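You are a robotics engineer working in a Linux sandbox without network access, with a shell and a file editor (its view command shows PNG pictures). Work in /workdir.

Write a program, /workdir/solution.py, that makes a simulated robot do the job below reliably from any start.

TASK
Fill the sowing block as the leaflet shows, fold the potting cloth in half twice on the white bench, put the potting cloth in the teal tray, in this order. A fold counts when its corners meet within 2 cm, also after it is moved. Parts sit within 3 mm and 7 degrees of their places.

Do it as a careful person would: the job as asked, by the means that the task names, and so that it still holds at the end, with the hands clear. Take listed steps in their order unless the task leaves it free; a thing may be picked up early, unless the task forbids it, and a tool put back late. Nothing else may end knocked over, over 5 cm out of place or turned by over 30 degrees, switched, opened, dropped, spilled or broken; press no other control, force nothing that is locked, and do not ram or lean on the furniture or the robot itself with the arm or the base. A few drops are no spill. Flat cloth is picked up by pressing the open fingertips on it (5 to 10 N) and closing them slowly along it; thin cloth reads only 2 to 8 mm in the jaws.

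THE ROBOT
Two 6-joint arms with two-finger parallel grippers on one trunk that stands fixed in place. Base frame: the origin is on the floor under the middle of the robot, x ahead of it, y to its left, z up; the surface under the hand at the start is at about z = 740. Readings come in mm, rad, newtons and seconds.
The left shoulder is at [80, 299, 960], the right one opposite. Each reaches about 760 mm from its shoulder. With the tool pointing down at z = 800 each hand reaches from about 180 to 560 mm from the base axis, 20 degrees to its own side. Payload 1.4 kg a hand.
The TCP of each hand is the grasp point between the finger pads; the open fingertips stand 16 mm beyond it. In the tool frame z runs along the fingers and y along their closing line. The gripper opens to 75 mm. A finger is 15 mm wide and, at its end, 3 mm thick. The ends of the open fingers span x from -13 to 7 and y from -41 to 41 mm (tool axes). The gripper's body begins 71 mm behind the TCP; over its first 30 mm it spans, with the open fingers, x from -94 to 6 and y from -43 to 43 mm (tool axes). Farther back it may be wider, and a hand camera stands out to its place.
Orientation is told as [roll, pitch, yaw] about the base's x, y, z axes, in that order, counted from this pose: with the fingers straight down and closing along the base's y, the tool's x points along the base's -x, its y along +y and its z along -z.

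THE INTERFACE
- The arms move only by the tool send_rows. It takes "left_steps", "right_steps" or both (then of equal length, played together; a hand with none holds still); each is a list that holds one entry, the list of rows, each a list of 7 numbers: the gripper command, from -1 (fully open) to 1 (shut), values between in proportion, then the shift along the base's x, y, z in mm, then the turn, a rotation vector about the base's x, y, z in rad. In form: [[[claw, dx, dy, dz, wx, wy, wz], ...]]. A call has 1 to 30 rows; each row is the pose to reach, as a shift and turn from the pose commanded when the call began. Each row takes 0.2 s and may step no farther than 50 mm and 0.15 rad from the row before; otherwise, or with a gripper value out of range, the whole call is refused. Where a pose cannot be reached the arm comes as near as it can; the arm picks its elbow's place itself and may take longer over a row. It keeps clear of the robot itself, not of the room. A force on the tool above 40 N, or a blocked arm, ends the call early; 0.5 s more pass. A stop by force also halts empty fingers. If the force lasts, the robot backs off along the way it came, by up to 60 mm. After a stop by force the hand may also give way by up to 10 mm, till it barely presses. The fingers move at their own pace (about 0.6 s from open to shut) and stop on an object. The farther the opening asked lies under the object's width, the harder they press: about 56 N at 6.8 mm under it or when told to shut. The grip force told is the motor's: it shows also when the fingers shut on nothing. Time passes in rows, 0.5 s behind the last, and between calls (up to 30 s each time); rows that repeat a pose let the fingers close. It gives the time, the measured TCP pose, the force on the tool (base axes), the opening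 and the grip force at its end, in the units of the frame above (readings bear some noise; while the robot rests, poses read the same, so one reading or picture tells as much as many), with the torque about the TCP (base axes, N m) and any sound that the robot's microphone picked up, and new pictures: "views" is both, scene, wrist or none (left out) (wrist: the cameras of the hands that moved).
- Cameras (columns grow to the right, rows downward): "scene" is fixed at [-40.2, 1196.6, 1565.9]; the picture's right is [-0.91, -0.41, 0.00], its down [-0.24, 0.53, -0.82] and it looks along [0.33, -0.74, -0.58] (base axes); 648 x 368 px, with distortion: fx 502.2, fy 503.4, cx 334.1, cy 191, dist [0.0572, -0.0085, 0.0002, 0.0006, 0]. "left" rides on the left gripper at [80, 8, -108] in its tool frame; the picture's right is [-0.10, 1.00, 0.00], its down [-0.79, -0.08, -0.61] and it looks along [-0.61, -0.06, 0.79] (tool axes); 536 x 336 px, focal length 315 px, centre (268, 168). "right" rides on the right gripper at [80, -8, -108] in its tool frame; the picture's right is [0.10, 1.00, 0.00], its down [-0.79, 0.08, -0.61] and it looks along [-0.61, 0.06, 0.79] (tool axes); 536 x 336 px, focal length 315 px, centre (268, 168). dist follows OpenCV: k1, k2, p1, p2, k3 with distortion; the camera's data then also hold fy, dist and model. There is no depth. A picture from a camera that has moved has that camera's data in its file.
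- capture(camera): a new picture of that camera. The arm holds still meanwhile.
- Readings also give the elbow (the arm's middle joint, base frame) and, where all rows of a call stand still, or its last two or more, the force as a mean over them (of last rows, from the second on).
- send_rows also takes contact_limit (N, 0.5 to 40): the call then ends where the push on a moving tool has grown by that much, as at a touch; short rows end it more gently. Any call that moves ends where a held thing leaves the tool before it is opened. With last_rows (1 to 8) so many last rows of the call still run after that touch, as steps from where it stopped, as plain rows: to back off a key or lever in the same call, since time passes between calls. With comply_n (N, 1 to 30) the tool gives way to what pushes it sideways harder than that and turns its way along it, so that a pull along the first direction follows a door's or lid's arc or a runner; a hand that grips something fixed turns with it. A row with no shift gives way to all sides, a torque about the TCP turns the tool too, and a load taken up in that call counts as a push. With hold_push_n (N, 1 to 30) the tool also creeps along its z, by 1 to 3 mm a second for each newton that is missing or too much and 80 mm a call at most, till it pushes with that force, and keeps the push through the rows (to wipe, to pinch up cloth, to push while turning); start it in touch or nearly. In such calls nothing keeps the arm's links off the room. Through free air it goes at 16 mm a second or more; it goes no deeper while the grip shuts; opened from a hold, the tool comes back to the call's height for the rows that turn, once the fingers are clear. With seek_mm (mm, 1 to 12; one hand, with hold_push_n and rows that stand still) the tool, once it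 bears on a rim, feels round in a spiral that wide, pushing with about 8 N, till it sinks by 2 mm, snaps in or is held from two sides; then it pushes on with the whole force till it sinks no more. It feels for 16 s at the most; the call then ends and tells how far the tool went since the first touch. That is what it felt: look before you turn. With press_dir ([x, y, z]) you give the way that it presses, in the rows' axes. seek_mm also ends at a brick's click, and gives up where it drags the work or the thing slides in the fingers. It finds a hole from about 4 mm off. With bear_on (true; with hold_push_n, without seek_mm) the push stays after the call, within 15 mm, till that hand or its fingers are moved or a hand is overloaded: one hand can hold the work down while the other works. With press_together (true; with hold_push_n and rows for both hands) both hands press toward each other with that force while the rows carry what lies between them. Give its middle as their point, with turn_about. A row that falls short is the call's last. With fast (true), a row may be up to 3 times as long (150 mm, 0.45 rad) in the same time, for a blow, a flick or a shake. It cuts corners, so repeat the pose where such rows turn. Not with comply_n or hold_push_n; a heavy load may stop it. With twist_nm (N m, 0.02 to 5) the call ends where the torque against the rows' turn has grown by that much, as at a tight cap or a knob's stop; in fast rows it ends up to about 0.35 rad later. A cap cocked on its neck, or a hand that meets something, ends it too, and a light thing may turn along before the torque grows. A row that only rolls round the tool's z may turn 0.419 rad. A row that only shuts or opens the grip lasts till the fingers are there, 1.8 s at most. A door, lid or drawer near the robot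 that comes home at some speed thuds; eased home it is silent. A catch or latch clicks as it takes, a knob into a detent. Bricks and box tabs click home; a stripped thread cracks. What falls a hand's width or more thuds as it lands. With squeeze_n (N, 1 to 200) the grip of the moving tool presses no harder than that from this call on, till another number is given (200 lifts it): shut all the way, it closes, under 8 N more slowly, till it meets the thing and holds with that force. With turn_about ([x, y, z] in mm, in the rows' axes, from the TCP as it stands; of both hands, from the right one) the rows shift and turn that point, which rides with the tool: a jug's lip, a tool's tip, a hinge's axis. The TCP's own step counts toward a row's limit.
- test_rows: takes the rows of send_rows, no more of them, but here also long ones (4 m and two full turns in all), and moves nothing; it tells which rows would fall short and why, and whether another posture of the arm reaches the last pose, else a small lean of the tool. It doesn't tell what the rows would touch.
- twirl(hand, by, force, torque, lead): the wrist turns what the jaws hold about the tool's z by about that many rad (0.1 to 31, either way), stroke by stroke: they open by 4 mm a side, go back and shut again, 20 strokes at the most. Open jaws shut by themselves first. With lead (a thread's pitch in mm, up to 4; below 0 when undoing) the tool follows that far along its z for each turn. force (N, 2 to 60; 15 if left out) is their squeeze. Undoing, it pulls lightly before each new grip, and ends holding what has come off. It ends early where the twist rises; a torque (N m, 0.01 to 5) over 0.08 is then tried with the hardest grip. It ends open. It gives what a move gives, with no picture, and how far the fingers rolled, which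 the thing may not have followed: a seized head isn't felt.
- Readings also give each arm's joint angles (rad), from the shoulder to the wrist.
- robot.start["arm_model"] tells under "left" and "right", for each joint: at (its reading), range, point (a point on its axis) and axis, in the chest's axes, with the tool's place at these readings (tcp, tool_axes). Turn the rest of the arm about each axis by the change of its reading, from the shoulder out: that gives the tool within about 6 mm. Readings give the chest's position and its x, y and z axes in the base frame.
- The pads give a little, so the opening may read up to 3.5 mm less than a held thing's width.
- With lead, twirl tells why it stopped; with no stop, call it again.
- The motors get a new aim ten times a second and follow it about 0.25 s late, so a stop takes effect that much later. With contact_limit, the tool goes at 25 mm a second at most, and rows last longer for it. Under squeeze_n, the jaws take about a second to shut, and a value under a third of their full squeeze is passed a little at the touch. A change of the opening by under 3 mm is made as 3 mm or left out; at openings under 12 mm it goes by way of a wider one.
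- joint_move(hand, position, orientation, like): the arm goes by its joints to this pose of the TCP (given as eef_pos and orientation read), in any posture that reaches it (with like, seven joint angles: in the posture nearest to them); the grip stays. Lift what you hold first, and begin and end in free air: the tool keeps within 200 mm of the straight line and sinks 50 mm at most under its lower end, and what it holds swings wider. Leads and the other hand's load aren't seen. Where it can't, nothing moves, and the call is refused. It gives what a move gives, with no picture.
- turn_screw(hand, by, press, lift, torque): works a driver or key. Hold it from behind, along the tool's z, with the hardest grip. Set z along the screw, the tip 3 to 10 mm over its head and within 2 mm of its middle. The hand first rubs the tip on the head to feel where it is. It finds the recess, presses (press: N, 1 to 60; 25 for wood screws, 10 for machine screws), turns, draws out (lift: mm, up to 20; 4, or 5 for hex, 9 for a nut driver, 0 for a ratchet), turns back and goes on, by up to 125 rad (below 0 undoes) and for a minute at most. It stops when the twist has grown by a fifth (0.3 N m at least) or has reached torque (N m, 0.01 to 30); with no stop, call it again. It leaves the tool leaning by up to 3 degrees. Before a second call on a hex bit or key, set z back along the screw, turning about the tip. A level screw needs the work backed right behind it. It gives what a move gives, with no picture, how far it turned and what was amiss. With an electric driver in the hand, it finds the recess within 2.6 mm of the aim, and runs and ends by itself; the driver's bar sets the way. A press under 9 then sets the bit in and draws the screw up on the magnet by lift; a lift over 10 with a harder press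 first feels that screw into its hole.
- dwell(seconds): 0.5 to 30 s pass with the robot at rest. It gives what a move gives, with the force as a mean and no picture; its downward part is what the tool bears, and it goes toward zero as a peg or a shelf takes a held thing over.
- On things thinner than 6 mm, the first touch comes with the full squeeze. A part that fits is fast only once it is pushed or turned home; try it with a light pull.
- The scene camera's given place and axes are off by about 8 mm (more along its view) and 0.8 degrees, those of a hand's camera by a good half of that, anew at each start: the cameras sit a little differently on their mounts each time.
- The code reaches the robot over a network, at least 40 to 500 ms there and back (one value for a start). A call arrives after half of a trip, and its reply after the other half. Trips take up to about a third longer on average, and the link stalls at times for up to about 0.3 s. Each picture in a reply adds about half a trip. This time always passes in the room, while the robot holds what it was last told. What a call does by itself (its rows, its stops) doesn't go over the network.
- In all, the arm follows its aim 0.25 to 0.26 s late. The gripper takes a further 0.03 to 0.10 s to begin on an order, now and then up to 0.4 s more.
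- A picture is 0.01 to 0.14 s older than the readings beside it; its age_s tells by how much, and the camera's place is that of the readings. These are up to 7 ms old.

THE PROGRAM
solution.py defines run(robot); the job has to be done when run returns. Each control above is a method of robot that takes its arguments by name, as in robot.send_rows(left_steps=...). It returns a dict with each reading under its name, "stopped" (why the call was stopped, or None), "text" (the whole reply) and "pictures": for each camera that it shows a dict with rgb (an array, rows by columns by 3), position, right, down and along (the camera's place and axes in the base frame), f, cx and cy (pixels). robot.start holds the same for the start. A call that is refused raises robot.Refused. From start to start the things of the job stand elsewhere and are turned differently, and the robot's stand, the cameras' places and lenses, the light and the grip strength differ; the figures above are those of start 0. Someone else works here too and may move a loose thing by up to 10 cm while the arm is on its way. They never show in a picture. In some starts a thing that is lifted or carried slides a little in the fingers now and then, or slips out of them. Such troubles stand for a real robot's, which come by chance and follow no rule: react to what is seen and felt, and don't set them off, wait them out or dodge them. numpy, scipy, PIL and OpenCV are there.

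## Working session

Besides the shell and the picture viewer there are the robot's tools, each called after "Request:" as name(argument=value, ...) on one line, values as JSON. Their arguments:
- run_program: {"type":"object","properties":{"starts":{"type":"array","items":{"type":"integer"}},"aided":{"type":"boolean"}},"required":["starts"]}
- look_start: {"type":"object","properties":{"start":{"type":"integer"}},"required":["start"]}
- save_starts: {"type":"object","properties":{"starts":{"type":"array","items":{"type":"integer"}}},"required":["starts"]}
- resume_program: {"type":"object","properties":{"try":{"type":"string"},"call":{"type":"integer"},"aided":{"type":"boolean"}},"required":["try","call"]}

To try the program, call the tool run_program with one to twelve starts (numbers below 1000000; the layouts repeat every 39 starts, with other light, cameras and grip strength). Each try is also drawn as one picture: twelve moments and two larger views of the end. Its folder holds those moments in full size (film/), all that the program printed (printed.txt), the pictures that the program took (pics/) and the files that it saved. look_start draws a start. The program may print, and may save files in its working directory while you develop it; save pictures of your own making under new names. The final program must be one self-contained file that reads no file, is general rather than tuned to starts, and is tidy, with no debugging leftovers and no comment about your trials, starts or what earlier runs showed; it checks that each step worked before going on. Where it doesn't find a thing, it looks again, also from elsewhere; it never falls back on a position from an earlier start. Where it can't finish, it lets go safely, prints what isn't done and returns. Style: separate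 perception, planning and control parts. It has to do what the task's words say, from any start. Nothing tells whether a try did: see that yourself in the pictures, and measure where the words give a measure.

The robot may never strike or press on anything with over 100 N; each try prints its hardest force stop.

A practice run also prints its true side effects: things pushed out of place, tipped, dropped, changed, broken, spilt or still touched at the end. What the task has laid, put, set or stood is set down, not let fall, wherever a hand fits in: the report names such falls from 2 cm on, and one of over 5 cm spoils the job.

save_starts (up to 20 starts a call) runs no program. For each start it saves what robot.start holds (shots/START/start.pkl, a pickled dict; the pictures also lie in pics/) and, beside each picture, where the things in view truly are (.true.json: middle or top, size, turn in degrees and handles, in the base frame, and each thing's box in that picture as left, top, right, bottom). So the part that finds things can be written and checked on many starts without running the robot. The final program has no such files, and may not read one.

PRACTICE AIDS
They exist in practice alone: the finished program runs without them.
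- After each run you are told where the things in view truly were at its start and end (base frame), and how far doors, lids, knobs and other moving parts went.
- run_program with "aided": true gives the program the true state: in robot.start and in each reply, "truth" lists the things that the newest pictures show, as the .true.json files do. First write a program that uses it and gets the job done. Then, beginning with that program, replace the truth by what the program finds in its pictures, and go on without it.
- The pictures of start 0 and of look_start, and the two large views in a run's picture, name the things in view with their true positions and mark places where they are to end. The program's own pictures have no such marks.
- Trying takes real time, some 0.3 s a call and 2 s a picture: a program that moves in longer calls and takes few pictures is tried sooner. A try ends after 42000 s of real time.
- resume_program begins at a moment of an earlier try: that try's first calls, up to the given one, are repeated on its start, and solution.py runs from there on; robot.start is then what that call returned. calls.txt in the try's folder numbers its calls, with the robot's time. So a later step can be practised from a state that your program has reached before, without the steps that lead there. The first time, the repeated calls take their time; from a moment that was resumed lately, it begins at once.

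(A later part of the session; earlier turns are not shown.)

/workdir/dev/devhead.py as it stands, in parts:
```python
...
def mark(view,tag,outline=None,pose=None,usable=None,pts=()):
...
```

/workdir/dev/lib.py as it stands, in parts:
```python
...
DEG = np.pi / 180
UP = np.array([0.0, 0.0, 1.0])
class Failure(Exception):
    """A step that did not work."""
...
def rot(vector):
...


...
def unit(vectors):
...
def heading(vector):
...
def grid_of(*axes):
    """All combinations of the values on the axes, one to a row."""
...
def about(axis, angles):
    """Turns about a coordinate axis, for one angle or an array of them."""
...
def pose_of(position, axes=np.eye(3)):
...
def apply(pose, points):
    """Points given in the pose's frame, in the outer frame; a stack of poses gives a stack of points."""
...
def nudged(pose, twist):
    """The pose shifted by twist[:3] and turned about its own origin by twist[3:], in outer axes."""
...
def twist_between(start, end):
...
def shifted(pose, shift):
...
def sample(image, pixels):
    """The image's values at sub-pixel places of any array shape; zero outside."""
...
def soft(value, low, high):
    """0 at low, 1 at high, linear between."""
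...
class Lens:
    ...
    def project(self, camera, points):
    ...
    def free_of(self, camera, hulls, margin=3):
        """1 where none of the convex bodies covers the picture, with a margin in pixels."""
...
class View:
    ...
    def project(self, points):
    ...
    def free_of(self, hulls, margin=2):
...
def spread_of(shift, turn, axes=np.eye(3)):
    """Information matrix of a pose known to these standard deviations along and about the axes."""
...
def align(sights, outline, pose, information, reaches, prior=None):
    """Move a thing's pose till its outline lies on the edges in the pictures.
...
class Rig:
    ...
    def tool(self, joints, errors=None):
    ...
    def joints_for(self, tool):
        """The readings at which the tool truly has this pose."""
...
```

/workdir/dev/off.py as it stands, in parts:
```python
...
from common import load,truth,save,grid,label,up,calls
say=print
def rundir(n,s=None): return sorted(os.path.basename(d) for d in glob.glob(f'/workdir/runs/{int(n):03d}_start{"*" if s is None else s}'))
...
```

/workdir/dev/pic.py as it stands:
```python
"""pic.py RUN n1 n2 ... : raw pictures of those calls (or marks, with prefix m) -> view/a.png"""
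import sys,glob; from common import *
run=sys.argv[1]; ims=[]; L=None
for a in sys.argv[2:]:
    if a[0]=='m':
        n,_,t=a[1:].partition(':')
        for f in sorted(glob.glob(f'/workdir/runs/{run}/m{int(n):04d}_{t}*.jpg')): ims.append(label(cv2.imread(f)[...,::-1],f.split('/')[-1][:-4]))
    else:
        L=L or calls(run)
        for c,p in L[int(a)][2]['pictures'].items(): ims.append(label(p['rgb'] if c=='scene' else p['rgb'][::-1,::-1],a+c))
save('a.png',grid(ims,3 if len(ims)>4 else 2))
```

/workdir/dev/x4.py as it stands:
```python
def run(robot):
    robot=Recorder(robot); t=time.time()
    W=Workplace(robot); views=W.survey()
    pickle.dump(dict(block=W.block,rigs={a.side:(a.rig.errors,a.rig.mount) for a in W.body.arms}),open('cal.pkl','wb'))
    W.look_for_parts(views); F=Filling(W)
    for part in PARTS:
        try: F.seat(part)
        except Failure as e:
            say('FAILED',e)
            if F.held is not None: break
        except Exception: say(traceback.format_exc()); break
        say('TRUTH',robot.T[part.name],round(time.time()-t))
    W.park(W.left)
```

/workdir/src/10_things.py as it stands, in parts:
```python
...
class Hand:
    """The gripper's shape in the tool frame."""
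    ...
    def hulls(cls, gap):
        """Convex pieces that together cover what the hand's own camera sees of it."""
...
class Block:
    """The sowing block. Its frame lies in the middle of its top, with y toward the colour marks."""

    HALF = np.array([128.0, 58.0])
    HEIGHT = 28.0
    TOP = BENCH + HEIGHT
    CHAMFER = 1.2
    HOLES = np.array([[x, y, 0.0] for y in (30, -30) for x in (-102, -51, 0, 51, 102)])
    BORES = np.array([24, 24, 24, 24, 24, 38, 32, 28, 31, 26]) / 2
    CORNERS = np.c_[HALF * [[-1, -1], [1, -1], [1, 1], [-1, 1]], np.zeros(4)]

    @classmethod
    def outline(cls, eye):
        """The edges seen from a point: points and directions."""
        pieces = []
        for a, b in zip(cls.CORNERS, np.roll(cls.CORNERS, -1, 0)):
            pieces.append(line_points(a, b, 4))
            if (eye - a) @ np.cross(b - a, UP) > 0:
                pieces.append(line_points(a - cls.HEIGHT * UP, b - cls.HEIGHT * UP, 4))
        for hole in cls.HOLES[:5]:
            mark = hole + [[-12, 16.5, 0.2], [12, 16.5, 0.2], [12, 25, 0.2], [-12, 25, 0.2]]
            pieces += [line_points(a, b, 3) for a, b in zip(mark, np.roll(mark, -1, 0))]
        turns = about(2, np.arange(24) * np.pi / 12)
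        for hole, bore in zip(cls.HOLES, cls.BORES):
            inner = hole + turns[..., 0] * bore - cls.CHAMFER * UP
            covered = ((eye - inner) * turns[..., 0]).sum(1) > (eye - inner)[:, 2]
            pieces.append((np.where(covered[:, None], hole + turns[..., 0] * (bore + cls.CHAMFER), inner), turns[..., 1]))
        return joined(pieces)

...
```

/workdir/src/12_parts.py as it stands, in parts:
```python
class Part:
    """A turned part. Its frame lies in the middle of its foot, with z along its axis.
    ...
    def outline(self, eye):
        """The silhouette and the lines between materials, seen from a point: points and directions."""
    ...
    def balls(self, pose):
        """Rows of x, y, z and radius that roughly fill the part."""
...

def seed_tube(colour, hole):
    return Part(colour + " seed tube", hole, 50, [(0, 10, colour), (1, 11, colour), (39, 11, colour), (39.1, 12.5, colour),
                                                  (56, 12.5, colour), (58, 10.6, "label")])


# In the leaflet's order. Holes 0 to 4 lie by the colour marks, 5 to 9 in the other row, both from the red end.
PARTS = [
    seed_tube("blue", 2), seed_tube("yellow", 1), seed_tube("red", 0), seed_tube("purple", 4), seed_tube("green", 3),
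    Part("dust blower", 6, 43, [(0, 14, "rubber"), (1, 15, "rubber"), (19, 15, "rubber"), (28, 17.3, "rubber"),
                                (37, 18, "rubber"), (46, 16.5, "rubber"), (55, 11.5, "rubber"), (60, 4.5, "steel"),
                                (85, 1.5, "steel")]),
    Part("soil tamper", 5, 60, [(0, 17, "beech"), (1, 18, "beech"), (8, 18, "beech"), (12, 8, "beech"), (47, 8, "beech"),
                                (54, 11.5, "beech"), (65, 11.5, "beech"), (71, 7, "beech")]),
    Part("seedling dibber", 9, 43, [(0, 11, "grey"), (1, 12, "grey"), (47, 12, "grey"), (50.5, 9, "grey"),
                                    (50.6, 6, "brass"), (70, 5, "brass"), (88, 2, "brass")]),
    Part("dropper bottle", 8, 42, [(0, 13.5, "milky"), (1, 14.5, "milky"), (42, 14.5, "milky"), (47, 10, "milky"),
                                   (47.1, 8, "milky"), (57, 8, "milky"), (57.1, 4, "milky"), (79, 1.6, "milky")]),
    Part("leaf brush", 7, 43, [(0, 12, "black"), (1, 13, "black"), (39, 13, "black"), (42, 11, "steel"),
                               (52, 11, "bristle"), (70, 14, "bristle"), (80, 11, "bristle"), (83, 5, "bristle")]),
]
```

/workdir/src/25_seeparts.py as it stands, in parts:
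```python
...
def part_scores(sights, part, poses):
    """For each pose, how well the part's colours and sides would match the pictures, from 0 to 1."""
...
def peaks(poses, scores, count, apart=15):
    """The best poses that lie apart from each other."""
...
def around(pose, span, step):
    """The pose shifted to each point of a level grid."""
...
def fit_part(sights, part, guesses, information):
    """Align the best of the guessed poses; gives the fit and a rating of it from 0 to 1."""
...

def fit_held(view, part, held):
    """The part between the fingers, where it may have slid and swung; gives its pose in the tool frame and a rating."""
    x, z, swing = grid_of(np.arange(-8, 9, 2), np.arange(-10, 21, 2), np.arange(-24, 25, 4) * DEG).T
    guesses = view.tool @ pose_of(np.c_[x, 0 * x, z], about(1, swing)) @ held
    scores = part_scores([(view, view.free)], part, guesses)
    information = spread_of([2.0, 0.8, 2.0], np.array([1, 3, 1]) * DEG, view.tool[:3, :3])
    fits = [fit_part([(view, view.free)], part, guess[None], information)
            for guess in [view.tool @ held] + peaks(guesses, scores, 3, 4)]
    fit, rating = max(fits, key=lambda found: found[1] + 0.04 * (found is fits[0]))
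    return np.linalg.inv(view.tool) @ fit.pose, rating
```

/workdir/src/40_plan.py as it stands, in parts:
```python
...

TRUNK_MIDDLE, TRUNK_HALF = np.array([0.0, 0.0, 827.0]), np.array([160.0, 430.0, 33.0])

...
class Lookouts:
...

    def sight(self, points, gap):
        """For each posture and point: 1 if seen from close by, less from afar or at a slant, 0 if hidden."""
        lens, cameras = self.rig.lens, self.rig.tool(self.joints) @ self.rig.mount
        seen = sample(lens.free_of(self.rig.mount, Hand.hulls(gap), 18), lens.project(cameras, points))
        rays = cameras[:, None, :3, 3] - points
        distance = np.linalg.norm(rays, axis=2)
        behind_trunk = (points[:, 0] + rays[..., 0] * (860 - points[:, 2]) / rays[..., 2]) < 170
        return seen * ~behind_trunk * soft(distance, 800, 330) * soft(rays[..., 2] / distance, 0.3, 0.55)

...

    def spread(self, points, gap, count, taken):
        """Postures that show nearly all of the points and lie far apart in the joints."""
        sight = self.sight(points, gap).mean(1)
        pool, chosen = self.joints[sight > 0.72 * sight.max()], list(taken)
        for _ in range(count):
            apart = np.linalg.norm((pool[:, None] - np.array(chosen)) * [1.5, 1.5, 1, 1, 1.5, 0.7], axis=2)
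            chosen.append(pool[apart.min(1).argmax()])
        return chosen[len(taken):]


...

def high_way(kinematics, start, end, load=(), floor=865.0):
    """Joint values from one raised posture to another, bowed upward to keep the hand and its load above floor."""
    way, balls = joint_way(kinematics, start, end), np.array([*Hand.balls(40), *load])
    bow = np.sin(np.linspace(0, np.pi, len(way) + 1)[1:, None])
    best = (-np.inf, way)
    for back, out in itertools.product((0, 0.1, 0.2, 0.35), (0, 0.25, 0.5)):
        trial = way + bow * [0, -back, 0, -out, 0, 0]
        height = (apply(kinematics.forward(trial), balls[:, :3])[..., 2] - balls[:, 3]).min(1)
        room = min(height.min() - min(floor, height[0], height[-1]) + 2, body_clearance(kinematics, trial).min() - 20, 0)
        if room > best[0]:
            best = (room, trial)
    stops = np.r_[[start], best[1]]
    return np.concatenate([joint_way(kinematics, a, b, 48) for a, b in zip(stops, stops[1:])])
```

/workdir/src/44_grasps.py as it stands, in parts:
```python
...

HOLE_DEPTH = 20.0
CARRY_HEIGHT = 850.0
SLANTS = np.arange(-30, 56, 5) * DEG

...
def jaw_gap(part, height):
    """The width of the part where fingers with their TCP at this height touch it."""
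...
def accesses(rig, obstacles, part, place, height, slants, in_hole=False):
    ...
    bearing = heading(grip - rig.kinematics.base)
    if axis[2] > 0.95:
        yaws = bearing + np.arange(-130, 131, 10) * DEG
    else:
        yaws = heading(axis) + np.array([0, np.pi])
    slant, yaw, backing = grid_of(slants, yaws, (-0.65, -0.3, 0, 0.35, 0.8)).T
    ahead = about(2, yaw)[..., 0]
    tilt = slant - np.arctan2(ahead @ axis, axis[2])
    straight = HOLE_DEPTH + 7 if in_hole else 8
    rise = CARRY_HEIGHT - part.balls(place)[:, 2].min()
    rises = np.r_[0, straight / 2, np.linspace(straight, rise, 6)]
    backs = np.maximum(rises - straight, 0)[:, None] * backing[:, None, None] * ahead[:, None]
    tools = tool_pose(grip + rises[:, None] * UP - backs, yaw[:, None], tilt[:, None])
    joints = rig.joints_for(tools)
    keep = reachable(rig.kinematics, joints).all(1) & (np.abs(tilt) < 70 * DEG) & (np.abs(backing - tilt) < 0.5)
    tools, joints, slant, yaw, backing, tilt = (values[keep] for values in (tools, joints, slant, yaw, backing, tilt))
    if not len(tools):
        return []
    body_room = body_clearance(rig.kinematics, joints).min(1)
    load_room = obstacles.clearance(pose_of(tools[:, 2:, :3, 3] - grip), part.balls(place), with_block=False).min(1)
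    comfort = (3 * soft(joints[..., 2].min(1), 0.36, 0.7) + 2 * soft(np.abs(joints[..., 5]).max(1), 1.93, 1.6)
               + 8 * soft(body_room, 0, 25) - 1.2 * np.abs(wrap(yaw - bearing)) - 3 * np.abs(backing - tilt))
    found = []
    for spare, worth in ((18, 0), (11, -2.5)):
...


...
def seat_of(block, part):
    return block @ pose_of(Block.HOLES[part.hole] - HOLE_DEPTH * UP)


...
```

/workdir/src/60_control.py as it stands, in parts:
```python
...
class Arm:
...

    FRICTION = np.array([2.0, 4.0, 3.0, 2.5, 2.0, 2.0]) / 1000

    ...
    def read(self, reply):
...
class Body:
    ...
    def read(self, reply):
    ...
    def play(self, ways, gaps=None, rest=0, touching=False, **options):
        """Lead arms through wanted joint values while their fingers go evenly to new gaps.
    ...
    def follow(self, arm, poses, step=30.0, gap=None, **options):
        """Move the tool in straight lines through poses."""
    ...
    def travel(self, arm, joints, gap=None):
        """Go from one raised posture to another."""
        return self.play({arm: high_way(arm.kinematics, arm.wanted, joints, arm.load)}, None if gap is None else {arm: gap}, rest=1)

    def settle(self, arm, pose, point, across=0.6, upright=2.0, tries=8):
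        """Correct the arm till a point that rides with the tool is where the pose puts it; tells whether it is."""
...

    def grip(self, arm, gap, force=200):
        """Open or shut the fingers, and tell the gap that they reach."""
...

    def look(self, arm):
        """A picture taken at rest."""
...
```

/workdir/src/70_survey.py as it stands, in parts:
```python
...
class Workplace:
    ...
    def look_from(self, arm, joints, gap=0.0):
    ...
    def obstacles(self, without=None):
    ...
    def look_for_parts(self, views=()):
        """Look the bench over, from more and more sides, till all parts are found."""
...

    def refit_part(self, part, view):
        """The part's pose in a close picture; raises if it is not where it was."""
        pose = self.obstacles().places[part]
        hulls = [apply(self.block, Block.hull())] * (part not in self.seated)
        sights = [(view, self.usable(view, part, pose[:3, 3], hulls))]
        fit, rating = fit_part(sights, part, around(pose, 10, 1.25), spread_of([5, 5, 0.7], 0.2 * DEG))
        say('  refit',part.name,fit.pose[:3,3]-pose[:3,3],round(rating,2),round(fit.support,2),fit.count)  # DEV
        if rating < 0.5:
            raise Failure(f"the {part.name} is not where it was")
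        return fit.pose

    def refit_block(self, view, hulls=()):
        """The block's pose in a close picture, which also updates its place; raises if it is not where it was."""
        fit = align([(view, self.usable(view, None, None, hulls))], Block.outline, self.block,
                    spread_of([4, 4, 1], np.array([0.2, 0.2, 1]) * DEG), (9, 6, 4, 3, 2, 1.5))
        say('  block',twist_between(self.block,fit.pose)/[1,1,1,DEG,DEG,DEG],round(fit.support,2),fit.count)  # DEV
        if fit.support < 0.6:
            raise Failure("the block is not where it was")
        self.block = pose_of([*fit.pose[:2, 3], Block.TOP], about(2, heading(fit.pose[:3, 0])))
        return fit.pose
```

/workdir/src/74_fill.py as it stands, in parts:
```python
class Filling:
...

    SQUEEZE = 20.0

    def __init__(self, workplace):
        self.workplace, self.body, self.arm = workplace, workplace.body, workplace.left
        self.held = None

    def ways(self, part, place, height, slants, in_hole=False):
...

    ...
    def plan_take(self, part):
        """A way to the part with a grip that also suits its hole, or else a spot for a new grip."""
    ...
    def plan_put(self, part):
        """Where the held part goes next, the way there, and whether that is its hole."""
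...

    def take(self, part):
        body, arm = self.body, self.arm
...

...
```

```bash
cd /workdir && python3 - <<'E'
p='src/12_parts.py'; s=open(p).read()
s=s[:s.index('def seed_tube')]+'''def seed_tube(colour, hole):
    return Part(colour + " seed tube", hole, 50, [(0, 10.3, colour), (0.8, 11, colour), (39, 11, colour), (39.5, 12.2, colour),
                                                  (56, 12.2, colour), (58, 10.7, "label")])


# In the leaflet's order. Holes 0 to 4 lie by the colour marks, 5 to 9 in the other row, both from the red end.
PARTS = [
    seed_tube("blue", 2), seed_tube("yellow", 1), seed_tube("red", 0), seed_tube("purple", 4), seed_tube("green", 3),
    Part("dust blower", 6, 43, [(0, 14, "rubber"), (1, 15, "rubber"), (23, 15.2, "rubber"), (28, 17.1, "rubber"),
                                (37, 18, "rubber"), (46, 16.8, "rubber"), (55.4, 11.6, "rubber"), (60, 4.6, "steel"),
                                (85, 1.4, "steel")]),
    Part("soil tamper", 5, 60, [(0, 17.3, "beech"), (0.8, 18, "beech"), (8.3, 18, "beech"), (12, 8, "beech"),
                                (47, 8, "beech"), (54, 11.5, "beech"), (65, 11.5, "beech"), (71, 7.5, "beech")]),
    Part("seedling dibber", 9, 43, [(0, 11, "grey"), (1.4, 12.1, "grey"), (47, 12.1, "grey"), (50.5, 9, "grey"),
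                                    (50.6, 6, "brass"), (70, 5, "brass"), (88, 2.2, "brass")]),
    Part("dropper bottle", 8, 41, [(0, 12.5, "milky"), (1.8, 14.6, "milky"), (43, 14.6, "milky"), (47, 10, "milky"),
                                   (47.1, 8, "milky"), (57, 8, "milky"), (57.1, 4, "milky"), (79.5, 1.6, "milky")]),
    Part("leaf brush", 7, 41, [(0, 12, "black"), (1, 13, "black"), (39, 13, "black"), (42, 11, "steel"),
                               (52, 11, "bristle"), (70, 14, "bristle"), (80, 11, "bristle"), (83, 5, "bristle")]),
]
'''
open(p,'w').write(s)

p='src/10_things.py'; s=open(p).read()
s=s.replace("turns = about(2, np.arange(24) * np.pi / 12)","turns = about(2, np.arange(32) * np.pi / 16)")
s=s.replace("    CHAMFER = 1.2\n","    CHAMFER = 1.2\n    HOLE_DEPTH = 18.0\n")
open(p,'w').write(s)

p='src/44_grasps.py'; s=open(p).read()
s=s.replace("HOLE_DEPTH = 20.0\n","").replace("HOLE_DEPTH + 7","Block.HOLE_DEPTH + 7").replace("- HOLE_DEPTH * UP","- Block.HOLE_DEPTH * UP")
s=s.replace("- 3 * np.abs(backing - tilt))","- 3 * np.abs(backing - tilt)\n               - 3 * np.abs(tilt - 0.1) - 6 * soft(np.abs(tilt), 0.5, 1.0))")
open(p,'w').write(s)

p='src/25_seeparts.py'; s=open(p).read()
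s=s[:s.index('def fit_held')]+'''def shown_share(view, usable, part, pose):
    points = part.outline(apply(np.linalg.inv(pose), view.camera[:3, 3]))[0]
    return (sample(usable, view.project(apply(pose, points))) > 0.99).mean()


def fit_held(view, part, gripped):
    """The pose of the part in the tool frame, and whether it has clearly slid or swung from the pose it was gripped in."""
    sights, axes = [(view, view.free)], view.tool[:3, :3]
    kept = align(sights, part.outline, view.tool @ gripped, spread_of([1.0, 0.6, 1.0], 0.3 * DEG, axes), (6, 4, 2, 1.5))
    x, z, swing = grid_of(np.arange(-10, 11, 2), np.arange(-12, 25, 2), np.arange(-30, 31, 5) * DEG).T
    guesses = view.tool @ pose_of(np.c_[x, 0 * x, z], about(1, swing)) @ gripped
    slid = max((align(sights, part.outline, guess, spread_of([2.0, 0.6, 2.0], np.array([0.5, 3, 0.5]) * DEG, axes), (5, 3, 2, 1.5))
                for guess in [kept.pose] + peaks(guesses, part_scores(sights, part, guesses), 4, 4)),
               key=lambda fit: fit.support)
    moved = slid.support > max(kept.support + 0.15, 0.6)
    say('  held',twist_between(gripped,np.linalg.inv(view.tool)@kept.pose)/[1,1,1,DEG,DEG,DEG],round(kept.support,2),twist_between(gripped,np.linalg.inv(view.tool)@slid.pose)[::2]/[1,1,DEG],round(slid.support,2),'SLID'*int(moved),view.gap)  # DEV
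    mark(view,'held',part.outline,(slid if moved else kept).pose)  # DEV
    return np.linalg.inv(view.tool) @ (slid if moved else kept).pose, moved
'''
open(p,'w').write(s)

p='src/40_plan.py'; s=open(p).read()
s=s.replace('''    def sight(self, points, gap):
        """For each posture and point: 1 if seen from close by, less from afar or at a slant, 0 if hidden."""
        lens, cameras = self.rig.lens, self.rig.tool(self.joints) @ self.rig.mount
        seen = sample(lens.free_of(self.rig.mount, Hand.hulls(gap), 18), lens.project(cameras, points))
''','''    def sight(self, points, gap, postures=None, load=()):
        """For each posture and point: 1 if seen from close by, less from afar or at a slant, 0 if hidden."""
        lens, cameras = self.rig.lens, self.rig.tool(self.joints if postures is None else postures) @ self.rig.mount
        seen = sample(lens.free_of(self.rig.mount, [*Hand.hulls(gap), *load], 18), lens.project(cameras, points))
''')
s=s.replace('''    def spread(self, points''','''    def near(self, points, gap, joints, load=()):
        """The given posture if it shows the points well, or else a similar one that does."""
        postures = np.r_[[joints], self.joints]
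        apart = np.linalg.norm((postures - joints) * [2, 1.5, 1, 1, 1.5, 0.7], axis=1)
        rating = self.sight(points, gap, postures, load).mean(1) - 0.2 * apart - 0.15 * (apart > 0)
        for hull in load:
            rating[apply(self.rig.tool(postures), hull)[..., 2].min(1) < CARRY_HEIGHT - 4] -= 1
        return postures[rating.argmax()]

    def spread(self, points''')
s=s.replace("TRUNK_MIDDLE, TRUNK_HALF =","CARRY_HEIGHT = 850.0\nTRUNK_MIDDLE, TRUNK_HALF =")
s=s.replace("floor=865.0","floor=CARRY_HEIGHT")
open(p,'w').write(s)
p='src/44_grasps.py'; s=open(p).read(); s=s.replace("CARRY_HEIGHT = 850.0\n",""); open(p,'w').write(s)

p='src/60_control.py'; s=open(p).read()
s=s.replace("[2.0, 4.0, 3.0, 2.5, 2.0, 2.0]","[1.5, 4.0, 2.0, 0.7, 1.0, 1.2]")
a=s.index('    def settle'); b=s.index('    def grip')
s=s[:a]+'''    def settle(self, arm, pose, point, across=0.6, upright=2.0, tries=6):
        """Correct the arm till a point that rides with the tool is where the pose puts it; tells whether it is.

        Small level misses are left to the wrist, whose friction throws the tool off least.
        """
        for _ in range(tries):
            miss = apply(arm.pose, point) - apply(pose, point)
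            say('   settle',miss,twist_between(pose,arm.pose)[3:]/DEG)  # DEV
            if np.hypot(*miss[:2]) < across and abs(miss[2]) < upright:
                return True
            steps = np.eye(6)[3:5] * 0.001
            slopes = (apply(arm.rig.tool(arm.joints + steps), point) - apply(arm.pose, point)).T
            turns = np.linalg.solve(slopes[:2], -0.85 * miss[:2])
            if abs(miss[2] + slopes[2] @ turns) < upright and np.abs(turns).max() < 25:
                self.play({arm: (arm.wanted + turns @ steps)[None]}, rest=1)
            else:
                self.follow(arm, [nudged(arm.pose, 0.8 * twist_between(arm.pose, pose))], 3.0, rest=1)
        return False

'''+s[b:]
s=s.replace('''        return self.play({arm: high_way''','''        if np.abs(joints - arm.wanted).max() < 0.02 and gap in (None, arm.opening):
            return True
        return self.play({arm: high_way''')
open(p,'w').write(s)

p='src/70_survey.py'; s=open(p).read()
a=s.index('    def refit_part')
s=s[:a]+'''    def refit_part(self, part, view):
        """The part's pose in a close picture, or as known if too little of it shows; raises if it is not there."""
        pose = self.obstacles().places[part]
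        usable = self.usable(view, part, pose[:3, 3])
        if shown_share(view, usable, part, pose) < 0.4:
            say('  refit',part.name,'hidden'); mark(view,'part',part.outline,pose,usable)  # DEV
            return pose
        guesses = around(pose, 9, 1.5)
        guesses = [pose] + peaks(guesses, part_scores([(view, usable)], part, guesses), 3, 4)
        fit, rating = max((fit_part([(view, usable)], part, guess[None], spread_of([3, 3, 0.7], 0.2 * DEG)) for guess in guesses),
                          key=lambda found: found[0].support)
        say('  refit',part.name,fit.pose[:3,3]-pose[:3,3],round(rating,2),round(fit.support,2),fit.count); mark(view,'part',part.outline,fit.pose,usable)  # DEV
        if fit.support < 0.5 or rating < 0.35:
            raise Failure(f"the {part.name} is not where it was")
        return fit.pose

    def refit_block(self, view, load=()):
        """The block's pose in a close picture, which also updates its place; raises if it is not where it was."""
        usable = self.usable(view, None, None, [apply(view.tool, hull) for hull in load])
        fit = align([(view, usable)], Block.outline, self.block, spread_of([2, 2, 1], np.array([0.2, 0.2, 0.5]) * DEG), (9, 6, 4, 3, 2, 1.5))
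        say('  block',twist_between(self.block,fit.pose)/[1,1,1,DEG,DEG,DEG],round(fit.support,2),fit.count); mark(view,'block',Block.outline,fit.pose,usable)  # DEV
        if fit.support < 0.55:
            raise Failure("the block is not where it was")
        self.block = pose_of([*fit.pose[:2, 3], Block.TOP], about(2, heading(fit.pose[:3, 0])))
        return fit.pose
'''
open(p,'w').write(s)

p='src/74_fill.py'; s=open(p).read()
s=s.replace("SQUEEZE = 20.0","SQUEEZE = 35.0").replace("        self.held = None\n","        self.gripped = self.held = None\n",1)
a=s.index('    def take(self')
s=s[:a]+'''    def look_at(self, points, way, load=()):
        """A picture of the points from the top of a way, or from near it."""
        top = self.arm.rig.joints_for(way.poses[-1])
        gap = self.arm.gap if load else way.gap
        return self.workplace.look_from(self.arm, self.workplace.lookouts[self.arm].near(points, gap, top, load), gap)

    def descend(self, poses):
        self.body.travel(self.arm, self.arm.rig.joints_for(poses[-1]))
        self.body.follow(self.arm, poses[-2::-1], 14.0, rest=1)

    def withdraw(self, poses):
        """Go up a way from the present height on."""
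        above = poses[poses[:, 2, 3] > self.arm.pose[2, 3] + 2]
        if len(above):
            self.body.follow(self.arm, above, 14.0, rest=1)

    def take(self, part):
        body, arm, workplace = self.body, self.arm, self.workplace
        planned, way = workplace.places[part], self.plan_take(part)
        say('take',part.name,way.poses[0][:3,3],'yaw',round(heading(-way.poses[0][:3,0])/DEG),'slant',round(way.slant/DEG),'room',round(way.room),'gap',way.gap)  # DEV

        def poses_after(view):
            workplace.places[part] = workplace.refit_part(part, view)
            return shifted(way.poses, workplace.places[part][:3, 3] - planned[:3, 3])

        poses = poses_after(self.look_at(part.hull(planned), way))
        try:
            self.descend(poses[3:])
            poses = poses_after(body.look(arm))
            body.follow(arm, poses[2::-1], 10.0, rest=1)
            body.settle(arm, poses[0], [0, 0, 0], 1.8, 3.0)
            held = np.linalg.inv(arm.pose) @ workplace.places[part]
            gap = body.grip(arm, 0.0, self.SQUEEZE)
            say('  gap',gap,'held',held[:3,3])  # DEV
            if abs(gap - jaw_gap(part, part.grip) + 2) > 6:
                body.grip(arm, way.gap)
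                raise Failure(f"the fingers missed the {part.name}")
            del workplace.places[part]
            self.gripped = shifted(held, [0, -held[1, 3], 0])
            self.note_hold(part, self.gripped)
        finally:
            self.withdraw(poses)

    def note_hold(self, part, held):
        self.held = held
        self.arm.load = np.zeros((0, 4)) if held is None else part.balls(held)

    def check_hold(self, part, view):
        """Update how the part lies in the fingers; raises if it has left them."""
        if view.gap < 8:
            self.note_hold(part, None)
            raise Failure(f"the {part.name} slipped out of the fingers")
        held, moved = fit_held(view, part, self.gripped)
        self.note_hold(part, held)
        if moved:
            self.gripped = held
        return moved

    def aimed(self, tool, place):
        """The tool pose near the given one that puts the held part at the place."""
        turn = np.cross(tool[:3, :3] @ self.held[:3, 2], place[:3, 2])
        axes = rot(unit(turn) * np.arcsin(np.linalg.norm(turn))) @ tool[:3, :3]
        return pose_of(place[:3, 3] - axes @ self.held[:3, 3], axes)

    def put(self, part):
        body, arm, workplace = self.body, self.arm, self.workplace
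        self.check_hold(part, body.look(arm))
        place, way, in_hole = self.plan_put(part)
        say('put',part.name,in_hole,way.poses[0][:3,3],'yaw',round(heading(-way.poses[0][:3,0])/DEG),'slant',round(way.slant/DEG),'room',round(way.room))  # DEV

        def poses_after(view):
            self.check_hold(part, view)
            goal = seat_of(workplace.refit_block(view, [part.hull(self.held)]), part) if in_hole else place
            return shifted(self.aimed(way.poses[0], goal), way.poses[:, :3, 3] - way.poses[0, :3, 3])

        sought = apply(workplace.block, np.r_[Block.HOLES, Block.CORNERS]) if in_hole else part.hull(place)
        poses = poses_after(self.look_at(sought, way, [part.hull(self.held)]))
        try:
            self.descend(poses[2:])
            poses = poses_after(body.look(arm))
            foot = self.held[:3, 3]
            body.settle(arm, shifted(poses[2], -2 * UP), foot, 0.8, 4.0)
            for goal in (shifted(poses[0], 7 * UP), shifted(poses[0], -3 * UP)):
                body.follow(arm, [goal], 4.0, rest=1, touching=True)
                miss = apply(arm.pose, foot) - apply(goal, foot)
                say('  down',miss,arm.force)  # DEV
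                if miss[2] > 8:
                    raise Failure(f"the {part.name} does not go down")
            body.grip(arm, way.gap)
            self.note_hold(part, None)
            if in_hole:
                workplace.seated.append(part)
            else:
                workplace.places[part] = place
            self.withdraw(poses[:3])
            workplace.refit_part(part, body.look(arm))
        finally:
            self.withdraw(poses)

    def seat(self, part):
        for _ in range(4):
            try:
                if self.held is None:
                    if part not in self.workplace.places:
                        break
                    self.take(part)
                self.put(part)
            except Failure as trouble:
                say('TROUBLE',trouble)  # DEV
                if self.held is None and part not in self.workplace.seated:
                    self.workplace.places.clear()
                    self.workplace.look_for_parts()
            if part in self.workplace.seated:
                return
        raise Failure(f"the {part.name} is not in its hole")
'''
open(p,'w').write(s)
E
sed -i 's/^say=print/say=print\nmark=lambda *a,**k:None/' dev/off.py
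dev/build.sh x4.py
```

```text
(no output)
```

Request:
run_program(starts=[7,16,12,23,36,30], aided=true)

```text
start 7: the program ran to its end; ended at 808 s after 464 calls; force stops 0; side effects: none; picture: runs/020_start7/film.png
truly, at the start (base frame, mm): sowing block middle [617.0, 266.0, 754.0], turned -76.0 degrees; red seed tube middle [300.0, 316.0, 769.0], turned 81.0 degrees; yellow seed tube middle [475.0, 267.0, 769.0], turned 94.0 degrees; blue seed tube middle [442.0, 224.0, 769.0], turned -95.0 degrees; green seed tube middle [427.0, 299.0, 769.0], turned 68.0 degrees; purple seed tube middle [488.0, 97.0, 769.0], turned -180.0 degrees; soil tamper middle [314.0, 243.0, 775.0], turned -94.0 degrees; dust blower middle [444.0, 363.0, 782.0], turned 163.0 degrees; leaf brush middle [475.0, 55.0, 782.0], turned 112.0 degrees; dropper bottle middle [448.0, 424.0, 780.0], turned 45.0 degrees; seedling dibber middle [393.0, 209.0, 784.0], turned -109.0 degrees; potting cloth middle [532.0, -113.0, 741.0], its own corners [[361.0, 59.0, 742.0], [352.0, -264.0, 741.0], [695.0, -278.0, 741.0], [701.0, 45.0, 741.0]], 100% lying open; white bench top [598.0, -100.0, 740.0], turned -90.0 degrees; black point tile middle [301.0, 806.0, 766.0], turned -90.0 degrees
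truly, at the end (base frame, mm): sowing block middle [617.0, 266.0, 754.0], turned -76.0 degrees; red seed tube middle [623.0, 371.0, 779.0], turned 134.0 degrees; yellow seed tube middle [635.0, 322.0, 779.0], turned 101.0 degrees; blue seed tube middle [647.0, 272.0, 779.0], turned -116.0 degrees; green seed tube middle [659.0, 223.0, 779.0], turned 80.0 degrees; purple seed tube middle [672.0, 174.0, 779.0], turned -86.0 degrees; soil tamper middle [563.0, 358.0, 785.0], turned -44.0 degrees; dust blower middle [577.0, 307.0, 792.0], turned -145.0 degrees; leaf brush middle [475.0, 55.0, 782.0], turned 112.0 degrees; dropper bottle middle [600.0, 210.0, 790.0], turned -32.0 degrees; seedling dibber middle [612.0, 160.0, 794.0], turned -107.0 degrees; potting cloth middle [532.0, -113.0, 741.0], its own corners [[361.0, 59.0, 742.0], [352.0, -264.0, 741.0], [695.0, -278.0, 741.0], [701.0, 45.0, 741.0]], 100% lying open; white bench top [598.0, -100.0, 740.0], turned -90.0 degrees; teal tray top [419.0, -475.0, 744.0], turned -95.0 degrees; teal tray middle [419.0, -475.0, 752.0], turned -95.0 degrees

start 16: the program ran to its end; ended at 888 s after 574 calls; force stops 0; side effects: none; picture: runs/020_start16/film.png
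truly, at the start (base frame, mm): sowing block middle [499.0, 247.0, 754.0], turned -96.0 degrees; red seed tube middle [197.0, 170.0, 769.0], turned -68.0 degrees; yellow seed tube middle [308.0, 392.0, 769.0], turned 50.0 degrees; blue seed tube middle [356.0, 390.0, 769.0], turned -172.0 degrees; green seed tube middle [210.0, 452.0, 769.0], turned -107.0 degrees; purple seed tube middle [184.0, 294.0, 769.0], turned -54.0 degrees; soil tamper middle [307.0, 143.0, 775.0], turned 129.0 degrees; dust blower middle [359.0, 301.0, 782.0], turned -43.0 degrees; leaf brush middle [221.0, 356.0, 781.0], turned 102.0 degrees; dropper bottle middle [277.0, 293.0, 780.0], turned -9.0 degrees; seedling dibber middle [312.0, 219.0, 784.0], turned -116.0 degrees; potting cloth middle [379.0, -95.0, 741.0], its own corners [[187.0, 54.0, 742.0], [221.0, -268.0, 741.0], [562.0, -238.0, 741.0], [528.0, 84.0, 741.0]], 100% lying open; white bench top [498.0, -50.0, 740.0], turned -90.0 degrees; teal tray top [497.0, -458.0, 744.0], turned -101.0 degrees
truly, at the end (base frame, mm): sowing block middle [499.0, 247.0, 754.0], turned -96.0 degrees; red seed tube middle [197.0, 170.0, 769.0], turned -68.0 degrees; yellow seed tube middle [535.0, 294.0, 779.0], turned 79.0 degrees; blue seed tube middle [529.0, 243.0, 779.0], turned 164.0 degrees; green seed tube middle [524.0, 192.0, 779.0], turned 95.0 degrees; purple seed tube middle [184.0, 294.0, 769.0], turned -54.0 degrees; dust blower middle [476.0, 302.0, 792.0], turned -42.0 degrees; leaf brush middle [470.0, 251.0, 791.0], turned -45.0 degrees; dropper bottle middle [463.0, 200.0, 790.0], turned -103.0 degrees; seedling dibber middle [458.0, 150.0, 794.0], turned -120.0 degrees; potting cloth middle [379.0, -95.0, 741.0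], its own corners [[187.0, 54.0, 742.0], [221.0, -268.0, 741.0], [562.0, -238.0, 741.0], [528.0, 84.0, 741.0]], 100% lying open; white bench top [498.0, -50.0, 740.0], turned -90.0 degrees; teal tray top [497.0, -458.0, 744.0], turned -101.0 degrees; teal tray middle [497.0, -458.0, 752.0], turned -101.0 degrees

start 12: the program ran to its end; ended at 595 s after 438 calls; force stops 0; side effects: none; picture: runs/020_start12/film.png
truly, at the start (base frame, mm): sowing block middle [676.0, 299.0, 754.0], turned -73.0 degrees; red seed tube middle [481.0, 439.0, 769.0], turned 110.0 degrees; yellow seed tube middle [379.0, 232.0, 769.0], turned 161.0 degrees; blue seed tube middle [474.0, 162.0, 769.0], turned 109.0 degrees; green seed tube middle [332.0, 110.0, 769.0], turned 102.0 degrees; purple seed tube middle [336.0, 291.0, 769.0], turned 71.0 degrees; soil tamper middle [529.0, 166.0, 775.0], turned 84.0 degrees; dust blower middle [478.0, 251.0, 782.0], turned -126.0 degrees; leaf brush middle [537.0, 346.0, 781.0], turned -121.0 degrees; dropper bottle middle [431.0, 111.0, 780.0], turned -172.0 degrees; seedling dibber middle [367.0, 346.0, 784.0], turned 129.0 degrees; potting cloth middle [532.0, -103.0, 741.0], its own corners [[341.0, 47.0, 742.0], [373.0, -275.0, 741.0], [714.0, -247.0, 741.0], [682.0, 75.0, 741.0]], 100% lying open; white bench top [648.0, -50.0, 740.0], turned -90.0 degrees; teal tray top [624.0, -404.0, 744.0], turned -89.0 degrees
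truly, at the end (base frame, mm): sowing block middle [682.0, 300.0, 754.0], turned -73.0 degrees; red seed tube middle [682.0, 406.0, 779.0], turned 92.0 degrees; yellow seed tube middle [697.0, 357.0, 779.0], turned 159.0 degrees; blue seed tube middle [711.0, 309.0, 779.0], turned 138.0 degrees; green seed tube middle [725.0, 260.0, 779.0], turned 174.0 degrees; purple seed tube middle [740.0, 211.0, 779.0], turned 65.0 degrees; soil tamper middle [625.0, 390.0, 785.0], turned 129.0 degrees; dust blower middle [640.0, 341.0, 792.0], turned -115.0 degrees; leaf brush middle [652.0, 292.0, 791.0], turned -107.0 degrees; dropper bottle middle [667.0, 243.0, 790.0], turned -141.0 degrees; seedling dibber middle [682.0, 194.0, 794.0], turned 90.0 degrees; potting cloth middle [532.0, -103.0, 741.0], its own corners [[341.0, 47.0, 742.0], [373.0, -275.0, 741.0], [714.0, -247.0, 741.0], [682.0, 75.0, 741.0]], 100% lying open; white bench top [648.0, -50.0, 740.0], turned -90.0 degrees; teal tray top [624.0, -404.0, 744.0], turned -89.0 degrees; teal tray middle [624.0, -404.0, 752.0], turned -89.0 degrees

start 23: the program ran to its end; ended at 654 s after 450 calls; force stops 0; side effects: none; picture: runs/020_start23/film.png
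truly, at the start (base frame, mm): sowing block middle [634.0, 317.0, 754.0], turned -136.0 degrees; red seed tube middle [496.0, 102.0, 769.0], turned 103.0 degrees; yellow seed tube middle [463.0, 477.0, 769.0], turned 175.0 degrees; blue seed tube middle [445.0, 114.0, 769.0], turned -31.0 degrees; green seed tube middle [361.0, 245.0, 769.0], turned -168.0 degrees; purple seed tube middle [336.0, 317.0, 769.0], turned -143.0 degrees; soil tamper middle [465.0, 384.0, 775.0], turned 179.0 degrees; dust blower middle [400.0, 183.0, 782.0], turned -84.0 degrees; leaf brush middle [358.0, 111.0, 781.0], turned 102.0 degrees; dropper bottle middle [421.0, 236.0, 780.0], turned -96.0 degrees; seedling dibber middle [405.0, 337.0, 784.0], turned 12.0 degrees; potting cloth middle [574.0, -100.0, 741.0], its own corners [[385.0, 53.0, 742.0], [412.0, -269.0, 741.0], [754.0, -246.0, 741.0], [727.0, 76.0, 741.0]], 100% lying open; white bench top [648.0, -50.0, 740.0], turned -90.0 degrees; teal tray top [640.0, -447.0, 744.0], turned -96.0 degrees
truly, at the end (base frame, mm): sowing block middle [634.0, 317.0, 754.0], turned -136.0 degrees; red seed tube middle [728.0, 366.0, 779.0], turned 93.0 degrees; yellow seed tube middle [693.0, 331.0, 779.0], turned 164.0 degrees; blue seed tube middle [656.0, 295.0, 779.0], turned -15.0 degrees; green seed tube middle [619.0, 260.0, 779.0], turned -121.0 degrees; purple seed tube middle [582.0, 224.0, 779.0], turned -154.0 degrees; soil tamper middle [370.0, 460.0, 775.0], turned -155.0 degrees; dust blower middle [650.0, 374.0, 792.0], turned -147.0 degrees; leaf brush middle [612.0, 338.0, 791.0], turned 159.0 degrees; dropper bottle middle [577.0, 304.0, 790.0], turned -65.0 degrees; seedling dibber middle [540.0, 269.0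, 794.0], turned -18.0 degrees; potting cloth middle [574.0, -100.0, 741.0], its own corners [[385.0, 53.0, 742.0], [412.0, -269.0, 741.0], [754.0, -246.0, 741.0], [727.0, 76.0, 741.0]], 100% lying open; white bench top [648.0, -50.0, 740.0], turned -90.0 degrees; teal tray top [640.0, -447.0, 744.0], turned -96.0 degrees; teal tray middle [640.0, -447.0, 752.0], turned -96.0 degrees

start 36: the program ran to its end; ended at 884 s after 490 calls; force stops 0; side effects: none; picture: runs/020_start36/film.png
truly, at the start (base frame, mm): sowing block middle [524.0, 271.0, 754.0], turned -84.0 degrees; red seed tube middle [383.0, 399.0, 769.0], turned -159.0 degrees; yellow seed tube middle [320.0, 288.0, 769.0], turned 5.0 degrees; blue seed tube middle [409.0, 105.0, 769.0], turned -79.0 degrees; purple seed tube middle [233.0, 201.0, 769.0], turned 11.0 degrees; soil tamper middle [316.0, 351.0, 775.0], turned -52.0 degrees; dust blower middle [383.0, 463.0, 782.0], turned -12.0 degrees; leaf brush middle [327.0, 168.0, 781.0], turned 36.0 degrees; dropper bottle middle [381.0, 204.0, 780.0], turned 161.0 degrees; seedling dibber middle [255.0, 285.0, 784.0], turned -66.0 degrees; potting cloth middle [371.0, -94.0, 741.0], its own corners [[182.0, 59.0, 742.0], [209.0, -263.0, 741.0], [551.0, -241.0, 741.0], [524.0, 82.0, 741.0]], 100% lying open; white bench top [498.0, -50.0, 740.0], turned -90.0 degrees; teal tray top [344.0, -428.0, 744.0], turned -83.0 degrees
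truly, at the end (base frame, mm): sowing block middle [524.0, 271.0, 754.0], turned -84.0 degrees; yellow seed tube middle [548.0, 326.0, 779.0], turned 111.0 degrees; blue seed tube middle [554.0, 274.0, 779.0], turned -53.0 degrees; dust blower middle [489.0, 320.0, 792.0], turned -36.0 degrees; leaf brush middle [493.0, 268.0, 791.0], turned -22.0 degrees; dropper bottle middle [500.0, 218.0, 790.0], turned -153.0 degrees; seedling dibber middle [503.0, 167.0, 794.0], turned -18.0 degrees; potting cloth middle [371.0, -94.0, 741.0], its own corners [[182.0, 59.0, 742.0], [209.0, -263.0, 741.0], [551.0, -241.0, 741.0], [524.0, 82.0, 741.0]], 100% lying open; teal tray top [344.0, -428.0, 744.0], turned -83.0 degrees; teal tray middle [344.0, -428.0, 752.0], turned -83.0 degrees

start 30: the program ran to its end; ended at 545 s after 353 calls; force stops 0; side effects: none; picture: runs/020_start30/film.png
truly, at the start (base frame, mm): sowing block middle [552.0, 238.0, 754.0], turned -86.0 degrees; red seed tube middle [283.0, 139.0, 769.0], turned -175.0 degrees; yellow seed tube middle [307.0, 356.0, 769.0], turned -33.0 degrees; blue seed tube middle [349.0, 302.0, 769.0], turned -23.0 degrees; green seed tube middle [221.0, 277.0, 769.0], turned -140.0 degrees; purple seed tube middle [436.0, 447.0, 769.0], turned 103.0 degrees; soil tamper middle [375.0, 125.0, 775.0], turned -121.0 degrees; dust blower middle [440.0, 375.0, 782.0], turned -112.0 degrees; leaf brush middle [372.0, 508.0, 781.0], turned -68.0 degrees; dropper bottle middle [287.0, 218.0, 780.0], turned -93.0 degrees; seedling dibber middle [404.0, 199.0, 784.0], turned 92.0 degrees; potting cloth middle [474.0, -86.0, 741.0], its own corners [[271.0, 48.0, 742.0], [330.0, -271.0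, 741.0], [667.0, -215.0, 741.0], [609.0, 104.0, 741.0]], 100% lying open; white bench top [548.0, -50.0, 740.0], turned -90.0 degrees; teal tray top [526.0, -365.0, 744.0], turned -91.0 degrees
truly, at the end (base frame, mm): sowing block middle [552.0, 238.0, 754.0], turned -86.0 degrees; red seed tube middle [576.0, 341.0, 779.0], turned -64.0 degrees; yellow seed tube middle [579.0, 291.0, 779.0], turned -28.0 degrees; blue seed tube middle [583.0, 239.0, 779.0], turned -31.0 degrees; green seed tube middle [586.0, 190.0, 779.0], turned -64.0 degrees; purple seed tube middle [589.0, 138.0, 779.0], turned 65.0 degrees; soil tamper middle [516.0, 337.0, 785.0], turned -56.0 degrees; dust blower middle [519.0, 287.0, 792.0], turned -125.0 degrees; leaf brush middle [523.0, 237.0, 791.0], turned 179.0 degrees; dropper bottle middle [526.0, 186.0, 790.0], turned -147.0 degrees; seedling dibber middle [528.0, 134.0, 794.0], turned 89.0 degrees; potting cloth middle [474.0, -86.0, 741.0], its own corners [[271.0, 48.0, 742.0], [330.0, -271.0, 741.0], [667.0, -215.0, 741.0], [609.0, 104.0, 741.0]], 100% lying open; teal tray top [526.0, -365.0, 744.0], turned -91.0 degrees; teal tray middle [526.0, -365.0, 752.0], turned -91.0 degrees
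```

```bash
cd /workdir; cat > dev/tr.sh <<'E'
#!/bin/bash
# tr.sh RUN [context] : troubles of each start
for d in /workdir/runs/$1_*; do echo "== $(basename $d) $(grep -c ' put ' $d/log.txt) puts, $(tail -n1 $d/log.txt | cut -c1-14)"; grep -vE "settle|found|misses|TRUTH" $d/log.txt | grep -B${2:-1} -E "TROUBLE|FAILED|STOP|Error|SLID" | grep -v '^--' | cut -c1-170 | head -n ${3:-14}; done
E
chmod +x dev/tr.sh; dev/tr.sh 020
```

```text
== 020_start12 13 puts, [437 591s] TRU
[77 128s] put blue seed tube True [702.3  323.21 800.16] yaw 12 slant 45 room 23
[80 131s]   held [-0.22 -0.2   0.25  0.05  0.03 -0.05] 0.62 [ 0.64 -0.82  4.66] 0.84 SLID 23.1
[87 141s]   down [ 6.27 -1.1  17.61] [-1.3  0.1  2.5]
[88 145s] TROUBLE the blue seed tube does not go down
[101 167s]   down [ 5.49 -0.3  17.41] [-2.3  0.3  4.4]
[102 170s] TROUBLE the blue seed tube does not go down
[132 207s]   gap 23.1 held [35.71  0.13 35.32]
[135 211s]   held [ 0.72 -0.03 -1.5   0.05 -0.03 -0.05] 0.61 [ 0.9  -2.21 -1.06] 0.8 SLID 23.1
[170 254s] put red seed tube True [675.37 423.15 800.1 ] yaw 1 slant 40 room 11
[173 257s]   held [-1.66 -0.14 -0.82 -0.04  0.11  0.03] 0.75 [-1.62  0.17  2.39] 0.94 SLID 23.3
[231 332s] put purple seed tube True [736.79 225.71 799.61] yaw -6 slant 55 room 24
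[234 336s]   held [-0.25  0.2  -1.11  0.03 -0.02 -0.04] 0.65 [ 1.35 -4.51  4.15] 0.84 SLID 23.1
[329 456s] put soil tamper True [618.03 404.1  809.31] yaw 31 slant 30 room 12
[332 459s]   held [-2.37 -0.24 -0.97 -0.02 -0.02  0.01] 0.82 [-2.79 -1.59 -2.5 ] 0.99 SLID 21.6
== 020_start16 8 puts, [573 883s] TRU
[129 212s]   refit red seed tube [-1.57 -1.02  0.03] 0.28 0.58 99
[129 212s] TROUBLE the red seed tube is not where it was
[167 270s]   refit red seed tube [-5.27  1.35  0.02] 0.04 0.1 116
[168 273s] TROUBLE the red seed tube is not where it was
[206 332s]   refit red seed tube [ 0.41 -0.11  0.01] 0.03 0.07 118
[207 334s] TROUBLE the red seed tube is not where it was
[242 388s]   refit red seed tube [-0.84 -1.29  0.  ] 0.24 0.49 99
[242 388s] TROUBLE the red seed tube is not where it was
[272 434s] FAILED the red seed tube is not in its hole
[272 434s] TROUBLE the hand cannot get at the purple seed tube
[302 484s] TROUBLE the hand cannot get at the purple seed tube
[332 532s] TROUBLE the hand cannot get at the purple seed tube
[362 582s] TROUBLE the hand cannot get at the purple seed tube
[393 634s] FAILED the purple seed tube is not in its hole
== 020_start23 13 puts, [449 651s] TRU
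[145 232s]   block [-0.67  0.43 -0.82 -0.08  0.06  0.15] 0.54 41
[146 235s] TROUBLE the block is not where it was
[262 396s]   refit soil tamper [ 7.06 -7.43  0.07] 0.18 0.12 102
[263 399s] TROUBLE the soil tamper is not where it was
[288 437s]   gap 22.0 held [37.48  0.11 45.68]
[291 441s]   held [ 1.18 -0.23 -0.77  0.01 -0.08 -0.01] 0.7 [ 0.91 -1.24 -4.32] 0.9 SLID 22.0
[295 445s]   held [ 0.06 -0.05  0.69 -0.04  0.07  0.03] 0.87 [0.18 0.12 2.53] 0.94  22.0
[299 451s]   held [-0.17 -0.02 -0.13 -0.04  0.03  0.03] 0.76 [ 0.13 -0.08  1.63] 0.93 SLID 22.0
[318 475s]   gap 21.2 held [36.57  0.   44.94]
[321 479s]   held [ 0.92 -0.05 -1.96 -0.05 -0.08  0.04] 0.7 [ 1.09 -2.66 -1.7 ] 0.95 SLID 21.2
[336 499s]   down [2.37 1.82 8.05] [ 8.   1.1 -1.4]
[337 502s] TROUBLE the soil tamper does not go down
[355 523s]   refit soil tamper [2.51 2.73 1.43] 0.73 0.78 106
[356 526s] FAILED the soil tamper is not in its hole
== 020_start30 10 puts, [352 541s] TRU
[110 192s]   block [ 1.03 -0.25 -0.99  0.06 -0.04 -0.2 ] 0.92 487
[114 198s]   held [-0.15  0.25 -1.39  0.03  0.19 -0.01] 0.59 [ 0.62 -2.77  0.94] 0.77 SLID 23.0
[133 227s]   gap 23.2 held [16.68  0.97 46.89]
[136 231s]   held [-0.65 -0.35 -0.21  0.02 -0.03 -0.01] 0.56 [-0.69 -4.49 -0.83] 0.88 SLID 23.2
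[152 253s]   refit red seed tube [ 0.02 -1.61 -0.3 ] 0.47 0.47 115
[153 256s] TROUBLE the red seed tube is not where it was
[196 315s] put green seed tube True [573.51 193.07 797.66] yaw -2 slant 20 room 12
[199 320s]   held [-1.09  0.1  -1.67 -0.13  0.06  0.05] 0.65 [-0.7  -2.99 -0.66] 0.83 SLID 23.0
[255 398s]   block [ 1.62  0.83 -0.84 -0.   -0.09  0.2 ] 0.86 262
[259 404s]   held [-0.76 -0.47 -1.88  0.08  0.11 -0.01] 0.6 [-0.26 -4.06 -1.27] 0.75 SLID 21.8
[338 519s] put leaf brush True [511.95 239.86 789.36] yaw -78 slant 5 room 11
[341 523s]   held [-1.09  0.28 -1.47  0.09  0.07 -0.01] 0.56 [-1.55 -1.84 -0.96] 0.71 SLID 24.7
== 020_start36 9 puts, [489 880s] TRU
[137 273s]   block [ 0.18 -2.34 -0.59  0.   -0.07 -0.12] 0.86 437
[141 281s]   held [-0.95  0.46 -0.11  0.03 -0.01 -0.01] 0.32 [-1.67 -1.89  0.68] 0.64 SLID 23.4
[162 320s] put purple seed tube True [568.81 168.7  798.99] yaw -14 slant 20 room 20
[165 327s]   held [-1.36  0.36 -1.25 -0.05  0.04  0.02] 0.63 [-0.98 -2.59 -0.75] 0.79 SLID 23.4
[197 369s]   refit green seed tube [ 2.81 -0.48 -0.04] 0.03 0.12 121
[198 372s] TROUBLE the green seed tube is not where it was
[232 423s]   refit green seed tube [-0.27 -0.18 -0.01] 0.02 0.06 119
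[233 427s] TROUBLE the green seed tube is not where it was
[278 502s]   refit green seed tube [-0.42 -1.45 -0.07] 0.4 0.5 107
[278 502s] TROUBLE the green seed tube is not where it was
[312 553s]   refit green seed tube [0.11 0.48 0.  ] 0.02 0.06 119
[313 556s] TROUBLE the green seed tube is not where it was
[343 619s] FAILED the green seed tube is not in its hole
== 020_start7 9 puts, [463 803s] TRU
[345 586s]   refit leaf brush [ 0.62  3.18 -0.2 ] 0.5 0.44 145
[345 586s] TROUBLE the leaf brush is not where it was
[364 622s]   refit leaf brush [-0.12 -1.29 -0.24] 0.52 0.48 145
[364 622s] TROUBLE the leaf brush is not where it was
[383 656s]   refit leaf brush [ 0.94 -1.27 -0.01] 0.5 0.46 145
[383 656s] TROUBLE the leaf brush is not where it was
[433 750s]   refit leaf brush [ 1.31 -0.13 -0.23] 0.49 0.43 145
[433 750s] TROUBLE the leaf brush is not where it was
[463 803s] FAILED the leaf brush is not in its hole
```

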